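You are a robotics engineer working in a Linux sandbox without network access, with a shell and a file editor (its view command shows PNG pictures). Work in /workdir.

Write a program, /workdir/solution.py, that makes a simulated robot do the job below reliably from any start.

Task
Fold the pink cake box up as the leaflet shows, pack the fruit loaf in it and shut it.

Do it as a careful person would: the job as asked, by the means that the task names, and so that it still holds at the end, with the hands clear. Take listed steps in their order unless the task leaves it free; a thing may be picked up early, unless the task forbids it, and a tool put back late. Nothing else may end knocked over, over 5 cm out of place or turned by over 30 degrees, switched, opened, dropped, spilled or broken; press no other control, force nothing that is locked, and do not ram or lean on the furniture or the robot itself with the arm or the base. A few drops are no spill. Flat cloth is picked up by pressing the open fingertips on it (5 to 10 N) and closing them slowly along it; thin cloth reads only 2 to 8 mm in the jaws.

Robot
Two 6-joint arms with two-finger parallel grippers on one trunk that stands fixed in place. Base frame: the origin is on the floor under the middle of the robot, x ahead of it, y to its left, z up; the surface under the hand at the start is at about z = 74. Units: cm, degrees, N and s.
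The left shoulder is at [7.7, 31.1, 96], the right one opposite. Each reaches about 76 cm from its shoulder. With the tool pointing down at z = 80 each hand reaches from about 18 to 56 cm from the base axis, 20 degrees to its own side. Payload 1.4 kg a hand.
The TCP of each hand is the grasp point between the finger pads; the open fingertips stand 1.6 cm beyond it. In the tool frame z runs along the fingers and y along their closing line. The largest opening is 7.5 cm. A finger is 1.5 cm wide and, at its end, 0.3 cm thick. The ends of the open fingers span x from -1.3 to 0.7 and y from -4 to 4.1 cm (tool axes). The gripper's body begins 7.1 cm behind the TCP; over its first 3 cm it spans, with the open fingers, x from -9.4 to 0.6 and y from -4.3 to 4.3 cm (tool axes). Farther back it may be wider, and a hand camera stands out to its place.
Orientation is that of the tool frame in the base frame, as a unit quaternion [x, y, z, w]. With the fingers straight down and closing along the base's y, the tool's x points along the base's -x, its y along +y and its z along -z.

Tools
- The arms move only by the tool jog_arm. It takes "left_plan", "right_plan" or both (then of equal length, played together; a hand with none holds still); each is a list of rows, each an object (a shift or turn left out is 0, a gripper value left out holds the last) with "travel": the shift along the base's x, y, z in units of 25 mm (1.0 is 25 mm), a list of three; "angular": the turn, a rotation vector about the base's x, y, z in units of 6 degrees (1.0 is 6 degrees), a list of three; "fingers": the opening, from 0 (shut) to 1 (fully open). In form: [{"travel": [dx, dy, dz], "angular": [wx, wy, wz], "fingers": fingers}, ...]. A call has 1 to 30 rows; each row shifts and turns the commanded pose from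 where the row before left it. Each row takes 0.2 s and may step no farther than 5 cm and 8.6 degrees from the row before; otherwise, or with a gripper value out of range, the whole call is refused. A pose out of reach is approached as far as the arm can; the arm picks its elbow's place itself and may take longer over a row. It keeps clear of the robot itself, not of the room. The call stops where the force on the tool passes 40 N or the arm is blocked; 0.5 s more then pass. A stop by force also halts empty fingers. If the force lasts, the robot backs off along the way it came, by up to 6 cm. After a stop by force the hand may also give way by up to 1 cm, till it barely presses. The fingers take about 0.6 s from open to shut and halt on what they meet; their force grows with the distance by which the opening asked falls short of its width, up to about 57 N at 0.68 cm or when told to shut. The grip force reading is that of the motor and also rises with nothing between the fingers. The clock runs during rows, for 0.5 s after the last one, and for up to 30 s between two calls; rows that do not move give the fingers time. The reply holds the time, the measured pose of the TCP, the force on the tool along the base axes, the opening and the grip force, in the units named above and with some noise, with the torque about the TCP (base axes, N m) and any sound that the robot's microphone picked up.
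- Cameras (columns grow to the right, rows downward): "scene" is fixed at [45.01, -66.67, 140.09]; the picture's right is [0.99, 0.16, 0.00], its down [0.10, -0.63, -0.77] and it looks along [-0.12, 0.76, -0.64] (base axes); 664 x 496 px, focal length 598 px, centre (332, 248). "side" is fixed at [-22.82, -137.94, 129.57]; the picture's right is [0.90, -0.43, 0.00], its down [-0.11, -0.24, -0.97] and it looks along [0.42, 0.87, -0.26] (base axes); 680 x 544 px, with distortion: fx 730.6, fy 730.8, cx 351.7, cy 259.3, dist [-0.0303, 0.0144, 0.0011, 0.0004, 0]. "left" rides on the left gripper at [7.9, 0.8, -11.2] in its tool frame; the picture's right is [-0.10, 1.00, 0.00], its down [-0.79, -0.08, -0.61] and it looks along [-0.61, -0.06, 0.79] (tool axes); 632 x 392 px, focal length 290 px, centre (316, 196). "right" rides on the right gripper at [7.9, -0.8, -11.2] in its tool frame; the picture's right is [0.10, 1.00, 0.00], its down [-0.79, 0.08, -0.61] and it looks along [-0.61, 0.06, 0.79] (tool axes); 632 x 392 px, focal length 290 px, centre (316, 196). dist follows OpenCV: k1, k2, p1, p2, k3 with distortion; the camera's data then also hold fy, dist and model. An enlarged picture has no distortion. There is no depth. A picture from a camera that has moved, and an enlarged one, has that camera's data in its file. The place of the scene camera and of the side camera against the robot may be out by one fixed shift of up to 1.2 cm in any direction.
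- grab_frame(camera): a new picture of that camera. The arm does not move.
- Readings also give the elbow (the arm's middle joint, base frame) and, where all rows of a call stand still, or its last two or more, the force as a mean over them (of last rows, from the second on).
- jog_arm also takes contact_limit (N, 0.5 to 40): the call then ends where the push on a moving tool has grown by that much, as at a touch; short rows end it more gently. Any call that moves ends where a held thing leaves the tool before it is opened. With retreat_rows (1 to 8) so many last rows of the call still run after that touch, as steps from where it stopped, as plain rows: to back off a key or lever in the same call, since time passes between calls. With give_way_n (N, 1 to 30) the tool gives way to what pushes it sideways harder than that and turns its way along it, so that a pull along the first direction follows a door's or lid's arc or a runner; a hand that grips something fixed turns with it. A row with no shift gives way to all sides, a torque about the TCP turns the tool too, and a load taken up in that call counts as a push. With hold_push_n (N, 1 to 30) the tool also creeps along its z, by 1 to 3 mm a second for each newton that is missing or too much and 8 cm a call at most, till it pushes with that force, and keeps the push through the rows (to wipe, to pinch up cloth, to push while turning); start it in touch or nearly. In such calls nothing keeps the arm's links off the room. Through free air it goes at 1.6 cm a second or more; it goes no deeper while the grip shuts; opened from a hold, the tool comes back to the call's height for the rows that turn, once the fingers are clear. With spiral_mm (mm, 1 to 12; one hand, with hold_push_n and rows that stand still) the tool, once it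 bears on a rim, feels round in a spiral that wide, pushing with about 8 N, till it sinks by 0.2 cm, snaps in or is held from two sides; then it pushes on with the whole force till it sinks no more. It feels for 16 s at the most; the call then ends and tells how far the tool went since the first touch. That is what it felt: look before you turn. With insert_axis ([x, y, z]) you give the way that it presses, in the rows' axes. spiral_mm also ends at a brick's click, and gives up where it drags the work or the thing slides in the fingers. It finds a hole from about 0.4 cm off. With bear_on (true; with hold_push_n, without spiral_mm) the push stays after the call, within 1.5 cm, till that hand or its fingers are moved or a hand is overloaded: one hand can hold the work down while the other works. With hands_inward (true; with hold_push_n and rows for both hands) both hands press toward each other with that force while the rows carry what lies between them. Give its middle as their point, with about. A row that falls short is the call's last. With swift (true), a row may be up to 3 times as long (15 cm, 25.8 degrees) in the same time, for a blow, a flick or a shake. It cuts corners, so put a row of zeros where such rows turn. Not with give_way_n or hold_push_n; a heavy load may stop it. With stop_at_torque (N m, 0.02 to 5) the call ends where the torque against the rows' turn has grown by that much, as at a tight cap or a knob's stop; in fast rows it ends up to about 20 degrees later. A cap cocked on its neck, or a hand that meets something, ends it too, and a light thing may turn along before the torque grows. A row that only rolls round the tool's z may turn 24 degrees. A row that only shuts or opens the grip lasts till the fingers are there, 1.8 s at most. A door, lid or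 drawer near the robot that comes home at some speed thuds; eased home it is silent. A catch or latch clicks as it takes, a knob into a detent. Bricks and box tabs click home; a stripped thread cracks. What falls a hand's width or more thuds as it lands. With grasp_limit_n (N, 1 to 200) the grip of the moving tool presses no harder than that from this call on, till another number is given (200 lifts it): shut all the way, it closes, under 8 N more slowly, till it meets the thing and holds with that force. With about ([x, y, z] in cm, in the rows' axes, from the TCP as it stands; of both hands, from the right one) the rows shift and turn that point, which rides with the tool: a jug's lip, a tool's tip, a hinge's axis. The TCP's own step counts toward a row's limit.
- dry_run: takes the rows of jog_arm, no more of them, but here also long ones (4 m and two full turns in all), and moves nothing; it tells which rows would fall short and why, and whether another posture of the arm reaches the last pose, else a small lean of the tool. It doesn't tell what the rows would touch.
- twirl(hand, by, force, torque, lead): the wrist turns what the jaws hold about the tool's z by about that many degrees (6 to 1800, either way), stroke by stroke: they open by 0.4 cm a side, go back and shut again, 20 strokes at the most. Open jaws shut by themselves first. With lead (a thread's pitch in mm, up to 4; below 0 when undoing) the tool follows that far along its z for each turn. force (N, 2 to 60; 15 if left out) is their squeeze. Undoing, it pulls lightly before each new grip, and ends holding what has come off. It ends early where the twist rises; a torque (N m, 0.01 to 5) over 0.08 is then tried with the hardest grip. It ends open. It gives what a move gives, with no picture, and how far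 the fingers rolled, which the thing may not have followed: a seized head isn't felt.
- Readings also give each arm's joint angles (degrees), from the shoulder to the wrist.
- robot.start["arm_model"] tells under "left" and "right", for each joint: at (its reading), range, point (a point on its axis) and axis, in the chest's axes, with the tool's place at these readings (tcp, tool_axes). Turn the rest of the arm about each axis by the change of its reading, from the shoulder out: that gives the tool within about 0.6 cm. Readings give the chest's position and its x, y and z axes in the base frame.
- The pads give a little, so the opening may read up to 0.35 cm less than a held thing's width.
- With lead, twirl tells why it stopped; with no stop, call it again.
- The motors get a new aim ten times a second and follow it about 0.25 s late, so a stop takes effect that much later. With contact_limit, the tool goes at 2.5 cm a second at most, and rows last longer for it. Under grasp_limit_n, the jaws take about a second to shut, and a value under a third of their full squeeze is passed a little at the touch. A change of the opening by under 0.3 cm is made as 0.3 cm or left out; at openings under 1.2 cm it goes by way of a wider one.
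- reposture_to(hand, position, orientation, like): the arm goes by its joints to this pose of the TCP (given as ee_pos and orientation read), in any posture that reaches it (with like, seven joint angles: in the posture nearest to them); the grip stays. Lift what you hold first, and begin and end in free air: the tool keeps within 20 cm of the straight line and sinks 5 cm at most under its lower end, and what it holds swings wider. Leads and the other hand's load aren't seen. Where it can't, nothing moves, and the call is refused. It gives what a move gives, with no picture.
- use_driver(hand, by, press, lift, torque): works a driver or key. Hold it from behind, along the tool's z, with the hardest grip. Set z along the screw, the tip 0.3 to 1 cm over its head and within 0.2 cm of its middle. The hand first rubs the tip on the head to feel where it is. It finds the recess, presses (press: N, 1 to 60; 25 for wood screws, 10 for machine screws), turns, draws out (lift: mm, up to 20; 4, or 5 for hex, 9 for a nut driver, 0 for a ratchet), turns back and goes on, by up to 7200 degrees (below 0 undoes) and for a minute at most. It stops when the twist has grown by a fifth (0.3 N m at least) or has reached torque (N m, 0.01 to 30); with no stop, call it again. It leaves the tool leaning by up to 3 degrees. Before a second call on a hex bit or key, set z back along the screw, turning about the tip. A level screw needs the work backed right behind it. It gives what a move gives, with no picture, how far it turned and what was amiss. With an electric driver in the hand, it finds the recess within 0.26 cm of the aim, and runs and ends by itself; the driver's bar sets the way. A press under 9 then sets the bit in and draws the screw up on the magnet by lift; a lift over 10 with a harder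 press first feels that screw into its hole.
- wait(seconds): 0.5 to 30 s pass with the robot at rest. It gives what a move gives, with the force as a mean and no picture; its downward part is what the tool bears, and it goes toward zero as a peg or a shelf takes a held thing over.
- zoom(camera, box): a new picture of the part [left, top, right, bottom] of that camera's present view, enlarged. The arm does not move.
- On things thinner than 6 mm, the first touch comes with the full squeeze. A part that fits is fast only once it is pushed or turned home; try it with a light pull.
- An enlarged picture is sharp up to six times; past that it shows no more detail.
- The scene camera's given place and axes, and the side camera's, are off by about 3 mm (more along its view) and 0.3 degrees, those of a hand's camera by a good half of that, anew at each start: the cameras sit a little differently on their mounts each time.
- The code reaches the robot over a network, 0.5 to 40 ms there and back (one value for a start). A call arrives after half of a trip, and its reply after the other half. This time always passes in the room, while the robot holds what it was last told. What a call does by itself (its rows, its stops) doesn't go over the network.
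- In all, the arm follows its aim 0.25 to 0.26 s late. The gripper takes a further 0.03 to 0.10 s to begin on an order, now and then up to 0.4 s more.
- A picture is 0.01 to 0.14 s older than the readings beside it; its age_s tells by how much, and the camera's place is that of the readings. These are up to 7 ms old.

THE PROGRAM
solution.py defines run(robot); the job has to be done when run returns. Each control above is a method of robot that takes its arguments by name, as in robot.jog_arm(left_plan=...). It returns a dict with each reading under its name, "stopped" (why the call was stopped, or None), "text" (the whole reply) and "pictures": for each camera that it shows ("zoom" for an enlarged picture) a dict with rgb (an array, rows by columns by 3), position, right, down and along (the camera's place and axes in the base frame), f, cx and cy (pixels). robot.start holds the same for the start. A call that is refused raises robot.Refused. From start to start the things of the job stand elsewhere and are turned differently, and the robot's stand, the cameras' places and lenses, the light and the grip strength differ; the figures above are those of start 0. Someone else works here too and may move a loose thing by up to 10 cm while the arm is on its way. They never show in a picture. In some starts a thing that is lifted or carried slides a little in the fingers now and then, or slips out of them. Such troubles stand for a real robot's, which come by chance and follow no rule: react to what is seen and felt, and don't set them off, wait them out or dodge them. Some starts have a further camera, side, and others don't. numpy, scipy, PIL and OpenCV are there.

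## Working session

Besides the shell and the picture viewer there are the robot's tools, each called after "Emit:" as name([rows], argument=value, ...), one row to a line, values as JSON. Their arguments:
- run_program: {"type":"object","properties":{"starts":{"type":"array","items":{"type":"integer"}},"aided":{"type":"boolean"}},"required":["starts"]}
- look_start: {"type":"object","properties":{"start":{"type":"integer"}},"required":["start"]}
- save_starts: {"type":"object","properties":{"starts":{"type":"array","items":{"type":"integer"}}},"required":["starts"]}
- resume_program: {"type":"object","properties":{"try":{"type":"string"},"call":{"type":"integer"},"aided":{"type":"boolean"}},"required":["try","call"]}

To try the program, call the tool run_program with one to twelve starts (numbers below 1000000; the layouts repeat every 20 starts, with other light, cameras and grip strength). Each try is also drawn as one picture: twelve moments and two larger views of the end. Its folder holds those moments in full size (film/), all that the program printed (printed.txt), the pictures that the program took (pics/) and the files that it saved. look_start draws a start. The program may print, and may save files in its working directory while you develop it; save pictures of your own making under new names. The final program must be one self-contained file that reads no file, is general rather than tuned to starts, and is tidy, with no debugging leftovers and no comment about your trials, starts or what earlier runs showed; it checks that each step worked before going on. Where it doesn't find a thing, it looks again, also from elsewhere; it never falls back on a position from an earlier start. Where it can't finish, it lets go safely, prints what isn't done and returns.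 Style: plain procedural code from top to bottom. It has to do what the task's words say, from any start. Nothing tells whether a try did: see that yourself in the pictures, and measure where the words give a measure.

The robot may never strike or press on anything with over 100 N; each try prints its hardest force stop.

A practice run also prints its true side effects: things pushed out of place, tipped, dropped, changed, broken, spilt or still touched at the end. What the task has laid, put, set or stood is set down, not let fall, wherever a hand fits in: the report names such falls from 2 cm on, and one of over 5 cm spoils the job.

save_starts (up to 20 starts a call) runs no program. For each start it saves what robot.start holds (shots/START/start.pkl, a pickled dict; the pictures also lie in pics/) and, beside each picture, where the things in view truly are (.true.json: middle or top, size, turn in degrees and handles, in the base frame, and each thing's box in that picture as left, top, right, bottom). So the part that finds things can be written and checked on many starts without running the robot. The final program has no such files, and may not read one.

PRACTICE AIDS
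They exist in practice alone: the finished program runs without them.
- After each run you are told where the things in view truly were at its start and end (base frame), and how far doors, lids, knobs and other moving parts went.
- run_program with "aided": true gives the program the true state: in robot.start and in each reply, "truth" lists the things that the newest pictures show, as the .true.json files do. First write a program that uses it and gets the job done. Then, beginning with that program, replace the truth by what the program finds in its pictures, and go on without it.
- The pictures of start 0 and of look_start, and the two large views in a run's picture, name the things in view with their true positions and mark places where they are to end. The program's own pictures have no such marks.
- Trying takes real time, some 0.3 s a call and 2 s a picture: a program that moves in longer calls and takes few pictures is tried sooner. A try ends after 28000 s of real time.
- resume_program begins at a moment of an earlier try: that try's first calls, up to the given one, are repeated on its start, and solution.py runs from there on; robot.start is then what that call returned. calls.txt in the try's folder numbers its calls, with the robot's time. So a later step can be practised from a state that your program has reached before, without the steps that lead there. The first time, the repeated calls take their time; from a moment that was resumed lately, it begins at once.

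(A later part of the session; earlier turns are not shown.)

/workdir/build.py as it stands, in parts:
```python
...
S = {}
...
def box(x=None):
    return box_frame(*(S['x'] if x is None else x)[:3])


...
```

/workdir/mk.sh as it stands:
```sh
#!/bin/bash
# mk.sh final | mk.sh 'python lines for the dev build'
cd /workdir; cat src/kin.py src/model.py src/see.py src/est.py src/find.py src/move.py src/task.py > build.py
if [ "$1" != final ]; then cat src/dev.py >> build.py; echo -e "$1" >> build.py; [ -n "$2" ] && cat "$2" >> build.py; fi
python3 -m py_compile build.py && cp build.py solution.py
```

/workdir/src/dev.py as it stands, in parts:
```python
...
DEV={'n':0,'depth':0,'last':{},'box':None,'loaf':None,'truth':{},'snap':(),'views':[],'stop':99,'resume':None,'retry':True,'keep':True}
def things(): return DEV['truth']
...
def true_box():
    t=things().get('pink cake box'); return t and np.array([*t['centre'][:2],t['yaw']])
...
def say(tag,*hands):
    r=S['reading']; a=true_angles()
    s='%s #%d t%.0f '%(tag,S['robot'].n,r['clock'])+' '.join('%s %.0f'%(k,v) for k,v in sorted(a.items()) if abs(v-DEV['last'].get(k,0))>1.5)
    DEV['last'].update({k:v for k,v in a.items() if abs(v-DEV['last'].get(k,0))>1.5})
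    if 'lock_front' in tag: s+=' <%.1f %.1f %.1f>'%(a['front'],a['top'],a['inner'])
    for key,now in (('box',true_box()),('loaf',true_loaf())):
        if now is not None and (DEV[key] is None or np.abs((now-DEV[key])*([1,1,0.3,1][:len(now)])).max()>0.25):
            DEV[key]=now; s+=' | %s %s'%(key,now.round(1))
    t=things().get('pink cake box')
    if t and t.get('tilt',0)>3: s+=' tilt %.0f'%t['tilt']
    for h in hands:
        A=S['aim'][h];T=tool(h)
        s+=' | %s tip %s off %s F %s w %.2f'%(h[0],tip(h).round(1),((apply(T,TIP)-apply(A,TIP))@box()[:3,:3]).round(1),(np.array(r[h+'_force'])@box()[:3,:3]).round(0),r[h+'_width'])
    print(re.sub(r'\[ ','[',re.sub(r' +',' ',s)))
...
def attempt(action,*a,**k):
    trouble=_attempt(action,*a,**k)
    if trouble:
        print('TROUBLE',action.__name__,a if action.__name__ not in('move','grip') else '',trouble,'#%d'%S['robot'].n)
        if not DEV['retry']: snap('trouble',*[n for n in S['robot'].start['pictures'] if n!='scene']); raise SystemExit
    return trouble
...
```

```bash
cd /workdir && python3 - <<'EOF'
p='src/dev.py'; s=open(p).read()
s=s.replace("""    for key,now in (('box',true_box())""","""    if DEV.get('fine'):
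        t=things()['pink cake box']; e=(np.array(t['centre'])-box()[:3,3])@box()[:3,:3]
        s=s[:s.index(' t',len(tag))]+' <%.0f %.0f %.0f> e %s tilt %s'%(a['back'],a['lid'],a['flap'],e.round(2),t.get('tilt'))
    for key,now in () if DEV.get('fine') else (('box',true_box())""")
open(p,'w').write(s)
EOF
cat > /tmp/x.py <<'EOF'
def do_step(action,arguments,ranges):
    S['again']=False; return attempt(action,*arguments)
EOF
./mk.sh "DEV.update(retry=True,resume=78,fine=True)" /tmp/x.py
```

```text
(no output)
```

Emit:
resume_program(try="078_start0", call=366, aided=true)

```text
start 0: the program ran to its end; ended at 720 s after 50 calls; force stops 0; side effects: none; picture: runs/083_start0/film.png
truly, at the start (base frame, cm): pink cake box middle [44.7, 6.9, 74.1], turned -161.0 degrees; fruit loaf middle [41.9, -23.2, 75.5], turned -143.0 degrees; pink cake box inside top [44.7, 6.8, 74.3], turned -161.0 degrees; pink cake box right lid wing middle [41.2, -10.5, 74.1], turned to 0.0 degrees (shut 90.0, open 0.0); pink cake box right back ear middle [37.5, -3.8, 74.1], turned to 0.0 degrees (shut 90.0, open 0.0); pink cake box lid flap middle [51.8, -13.8, 74.1], turned to -0.0 degrees (shut 90.0, open 0.0); pink cake box lid middle [49.6, -7.4, 74.1], turned to -0.0 degrees (shut 90.0, open 0.0); pink cake box right side middle [34.9, 3.6, 74.1], turned to -0.0 degrees (shut 90.0, open 0.0); pink cake box back wall middle [47.2, -0.5, 74.1], turned to -0.0 degrees (shut 90.0, open 0.0); pink cake box inner wall middle [40.2, 19.9, 74.1], turned to 0.0 degrees (shut 90.0, open 0.0); pink cake box left lid wing middle [58.2, -4.7, 74.1], turned to 0.0 degrees (shut 90.0, open 0.0); pink cake box right front ear middle [32.4, 10.9, 74.1], turned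 to -0.0 degrees (shut 90.0, open 0.0); pink cake box wall top middle [41.2, 17.1, 74.1], turned to -0.0 degrees (shut 90.0, open 0.0); cake box leaflet middle [71.5, 38.3, 87.3], turned -76.0 degrees; pink cake box left back ear middle [56.9, 2.9, 74.1], turned to 0.0 degrees (shut 90.0, open 0.0); pink cake box front wall middle [42.1, 14.3, 74.1], turned to -0.0 degrees (shut 90.0, open 0.0)
truly, at the end (base frame, cm): pink cake box middle [33.2, -2.9, 74.1], turned -3.0 degrees; fruit loaf middle [33.0, -2.8, 75.8], turned 177.0 degrees; pink cake box inside top [33.2, -2.7, 74.3], turned -3.0 degrees; pink cake box lid middle [33.6, 4.3, 82.8], turned to 55.2 degrees (shut 90.0, open 0.0); pink cake box lid flap middle [33.4, 0.8, 87.0], turned to 79.2 degrees (shut 90.0, open 0.0); pink cake box wall top middle [32.9, -7.7, 79.5], turned to 89.4 degrees (shut 90.0, open 0.0); pink cake box left lid wing middle [26.4, 2.9, 82.5], turned to 92.0 degrees (shut 90.0, open 0.0); pink cake box front wall middle [32.9, -8.1, 76.8], turned to 89.5 degrees (shut 90.0, open 0.0); pink cake box right lid wing middle [40.6, 2.1, 82.5], turned to 92.2 degrees (shut 90.0, open 0.0); pink cake box inner wall middle [32.9, -7.4, 76.8], turned to 89.8 degrees (shut 90.0, open 0.0); pink cake box right front ear middle [37.6, -8.0, 76.8], turned to 89.6 degrees (shut 90.0, open 0.0); pink cake box left front ear middle [28.2, -7.5, 76.8], turned to 89.6 degrees (shut 90.0, open 0.0); pink cake box back wall middle [33.6, 3.9, 76.2], turned to 51.2 degrees (shut 90.0, open 0.0); pink cake box left back ear middle [28.7, 2.3, 76.8], turned to 88.9 degrees (shut 90.0, open 0.0); pink cake box right side middle [40.8, -3.3, 76.8], turned to 89.8 degrees (shut 90.0, open 0.0); pink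 cake box left side middle [25.5, -2.4, 76.8], turned to 89.7 degrees (shut 90.0, open 0.0)
truly, parts that move: pink cake box right lid wing turns from 90 (shut) to 0 (open) degrees: 0 at the start, 0 to 157.2 on the way, 92.2 at the end; pink cake box right back ear turns from 90 (shut) to 0 (open) degrees: 0 at the start, -19.3 to 142.1 on the way, 87.1 at the end; pink cake box lid flap turns from 90 (shut) to 0 (open) degrees: -0 at the start, -18.7 to 148.4 on the way, 79.2 at the end; pink cake box lid turns from 90 (shut) to 0 (open) degrees: -0 at the start, -2 to 94.1 on the way, 55.2 at the end; pink cake box right side turns from 90 (shut) to 0 (open) degrees: -0 at the start, -0 to 143.2 on the way, 89.8 at the end; pink cake box back wall turns from 90 (shut) to 0 (open) degrees: -0 at the start, -0.3 to 90.5 on the way, 51.2 at the end; pink cake box inner wall turns from 90 (shut) to 0 (open) degrees: 0 at the start, 0 to 107.3 on the way, 89.8 at the end; pink cake box left lid wing turns from 90 (shut) to 0 (open) degrees: 0 at the start, 0 to 155.9 on the way, 92 at the end
```

```bash
cd /workdir && d=$(ls -d runs/083*); grep -v "^ t " $d/log.txt | cut -c1-170 | tail -28
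```

```text
 g hold_front:1002 #373 <40 0 64> e [-0.11 0.03 0.06] tilt 0 | r tip [-2.6 -4.7 3.4] off [0. 0.1 0. ] F [1. 1. -0.] w 0.88
LOOK 2 shut_lid:1358 #378 agree 9/34 82/83 err [0.1 0.1 0. ]  cpu 0.3
 m shut_lid:1360 #379 <40 0 64> e [0.03 -0.2 0.06] tilt 1 | l tip [0.1 16.8 10.1] off [-0.5 -0. -0.1] F [-2. 2. 2.] w 5.60
 m bring:1348 #380 <56 2 71> e [-0.07 -0.21 0.06] tilt 1 | l tip [0.4 12.8 12.1] off [-0.2 -0. -0.2] F [-0. 1. -3.] w 5.60
 m bring:1348 #381 <63 4 91> e [-0.07 -0.31 0.06] tilt 1 | l tip [0.3 9.8 12.6] off [-0.3 0.1 -0.4] F [-1. 0. -1.] w 4.48
 m bring:1348 #382 <70 6 100> e [-0.07 -0.31 0.06] tilt 1 | l tip [0.3 7.6 12.8] off [-0.3 0.2 -0.6] F [0. 1. -1.] w 4.17
 g leave_front:1012 #384 <69 6 100> e [-0.07 -0.31 -0.04] tilt 0 | r tip [-2.6 -5. 3.6] off [-0. -0.2 0.2] F [-0. -1. -0.] w 2.97
 m leave_front:1013 #385 <69 6 100> e [-0.07 -0.31 -0.04] tilt 0 | r tip [-2.5 -21.1 12.1] off [0.1 -0.1 0.1] F [4. 1. 0.] w 2.97
 m bring:1348 #388 <85 8 105> e [-0.07 -0.31 -0.04] tilt 0 | l tip [0.2 3.8 12.8] off [-0.4 0.3 -0.6] F [-4. 3. 2.] w 3.88
 m bring:1348 #389 <89 11 115> e [-0.07 -0.31 -0.04] tilt 0 | l tip [0.2 2.2 12.2] off [-0.3 0.7 -0.6] F [-4. 3. 1.] w 3.88
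 m bring:1348 #390 <90 22 123> e [-0.07 -0.31 -0.04] tilt 0 | l tip [0.2 0.8 11.1] off [-0.4 1. -0.3] F [-4. 5. 2.] w 3.81
 m bring:1348 #391 <90 39 130> e [-0.07 -0.31 -0.04] tilt 0 | l tip [0.2 -0.2 9.3] off [-0.4 0.9 0.2] F [-4. 6. 3.] w 3.81
 s bring:1350 #394 <90 49 127> e [-0.07 -0.31 -0.04] tilt 0 | l tip [0.4 -1. 8.7] off [-0.2 0.1 -0.4] F [3. -4. 4.] w 3.81
 m bring:1348 #395 <89 54 148> e [-0.06 -0.51 -0.04] tilt 0 | l tip [0.3 -0.5 8.4] off [-0.3 0.7 0.4] F [-1. 4. 4.] w 2.59
 s bring:1350 #398 <90 55 138> e [-0.06 -0.51 -0.04] tilt 0 | l tip [0.4 -0.7 7.9] off [-0.2 0.5 -0.1] F [-4. 5. 2.] w 3.33
 m bring:1348 #399 <85 68 134> e [-0.06 -0.51 -0.04] tilt 0 | l tip [0.3 -0.7 7.2] off [-0.3 0.6 0.2] F [-4. 6. 3.] w 3.67
 s bring:1350 #402 <86 74 133> e [-0.06 -0.51 -0.04] tilt 0 | l tip [0.5 -1.1 6.7] off [-0.1 0.2 -0.2] F [3. -7. 4.] w 3.67
 m shut_lid:1369 #403 <90 94 86> e [0.04 -0.5 -0.04] tilt 0 | l tip [0.4 -2.1 5.8] off [-0.2 0.4 -0.3] F [-2. 1. 14.] w 5.74
 w shut_lid:1370 #404 <90 94 86> e [0.04 -0.5 -0.04] tilt 0
 m let_go:903 #405 <90 55 79> e [0.04 -0.5 -0.04] tilt 0 | l tip [0.3 -2.7 14.7] off [-0.3 -0.2 -0.5] F [0. -0. -3.] w 5.74
LOOK 4 shut_lid:1375 #409 agree 11/43 12/27 err [-0.   0.5  0. ] back 88/51 bearL 93/89 flap 88/79 lid 68/55 cpu 0.7
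TROUBLE shut_lid () the box is not where it was #409
 g clear_hands:1493 #411 <51 55 79> e [0.04 -0.5 -0.04] tilt 0 | l tip [0. 15.9 14.8] off [-0. -0.1 -0. ] F [-0. -1. 1.] w 7.46 | r tip [-0.1 -11.8 12.9] off [0. 0.1 -0. 
 m clear_hands:1497 #412 <51 55 79> e [0.04 -0.5 -0.04] tilt 0 | l tip [-0.7 16.7 18.6] off [-0.6 -0.1 0.8] F [-0. -1. -2.] w 7.46
 m clear_hands:1497 #414 <51 55 79> e [0.04 -0.5 -0.04] tilt 0 | r tip [-0.3 -12. 14.9] off [-0.2 -0.1 -1. ] F [-1. 0. -2.] w 4.97
 m clear_hands:1497 #415 <51 55 79> e [0.04 -0.5 -0.04] tilt 0 | r tip [-0.2 -12. 18. ] off [-0.1 -0.1 -1. ] F [0. 1. -3.] w 4.97
GAVE UP shut the lid the box is not where it was
END back 51 bearL 89 bearR 87 fearL 90 fearR 90 flap 79 front 90 inner 90 lid 55 sideL 90 sideR 90 top 89 wingL 92 wingR 92 box [33.2 -2.9 -3. ] loaf [ 33.   -2.8 177.   
```

```bash
cd /workdir && ls && cat mk.sh && wc -l src/*.py
```

```text
__pycache__
build.py
lg.sh
mk.sh
mm.sh
old
pics
runs
sh.sh
shots
show.sh
solution.py
src
start0
tools
v
#!/bin/bash
# mk.sh final | mk.sh 'python lines for the dev build'
cd /workdir; cat src/kin.py src/model.py src/see.py src/est.py src/find.py src/move.py src/task.py > build.py
if [ "$1" != final ]; then cat src/dev.py >> build.py; echo -e "$1" >> build.py; [ -n "$2" ] && cat "$2" >> build.py; fi
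python3 -m py_compile build.py && cp build.py solution.py
  130 src/dev.py
  175 src/est.py
  144 src/find.py
   80 src/kin.py
   92 src/model.py
  238 src/move.py
  103 src/see.py
  727 src/task.py
 1689 total
```

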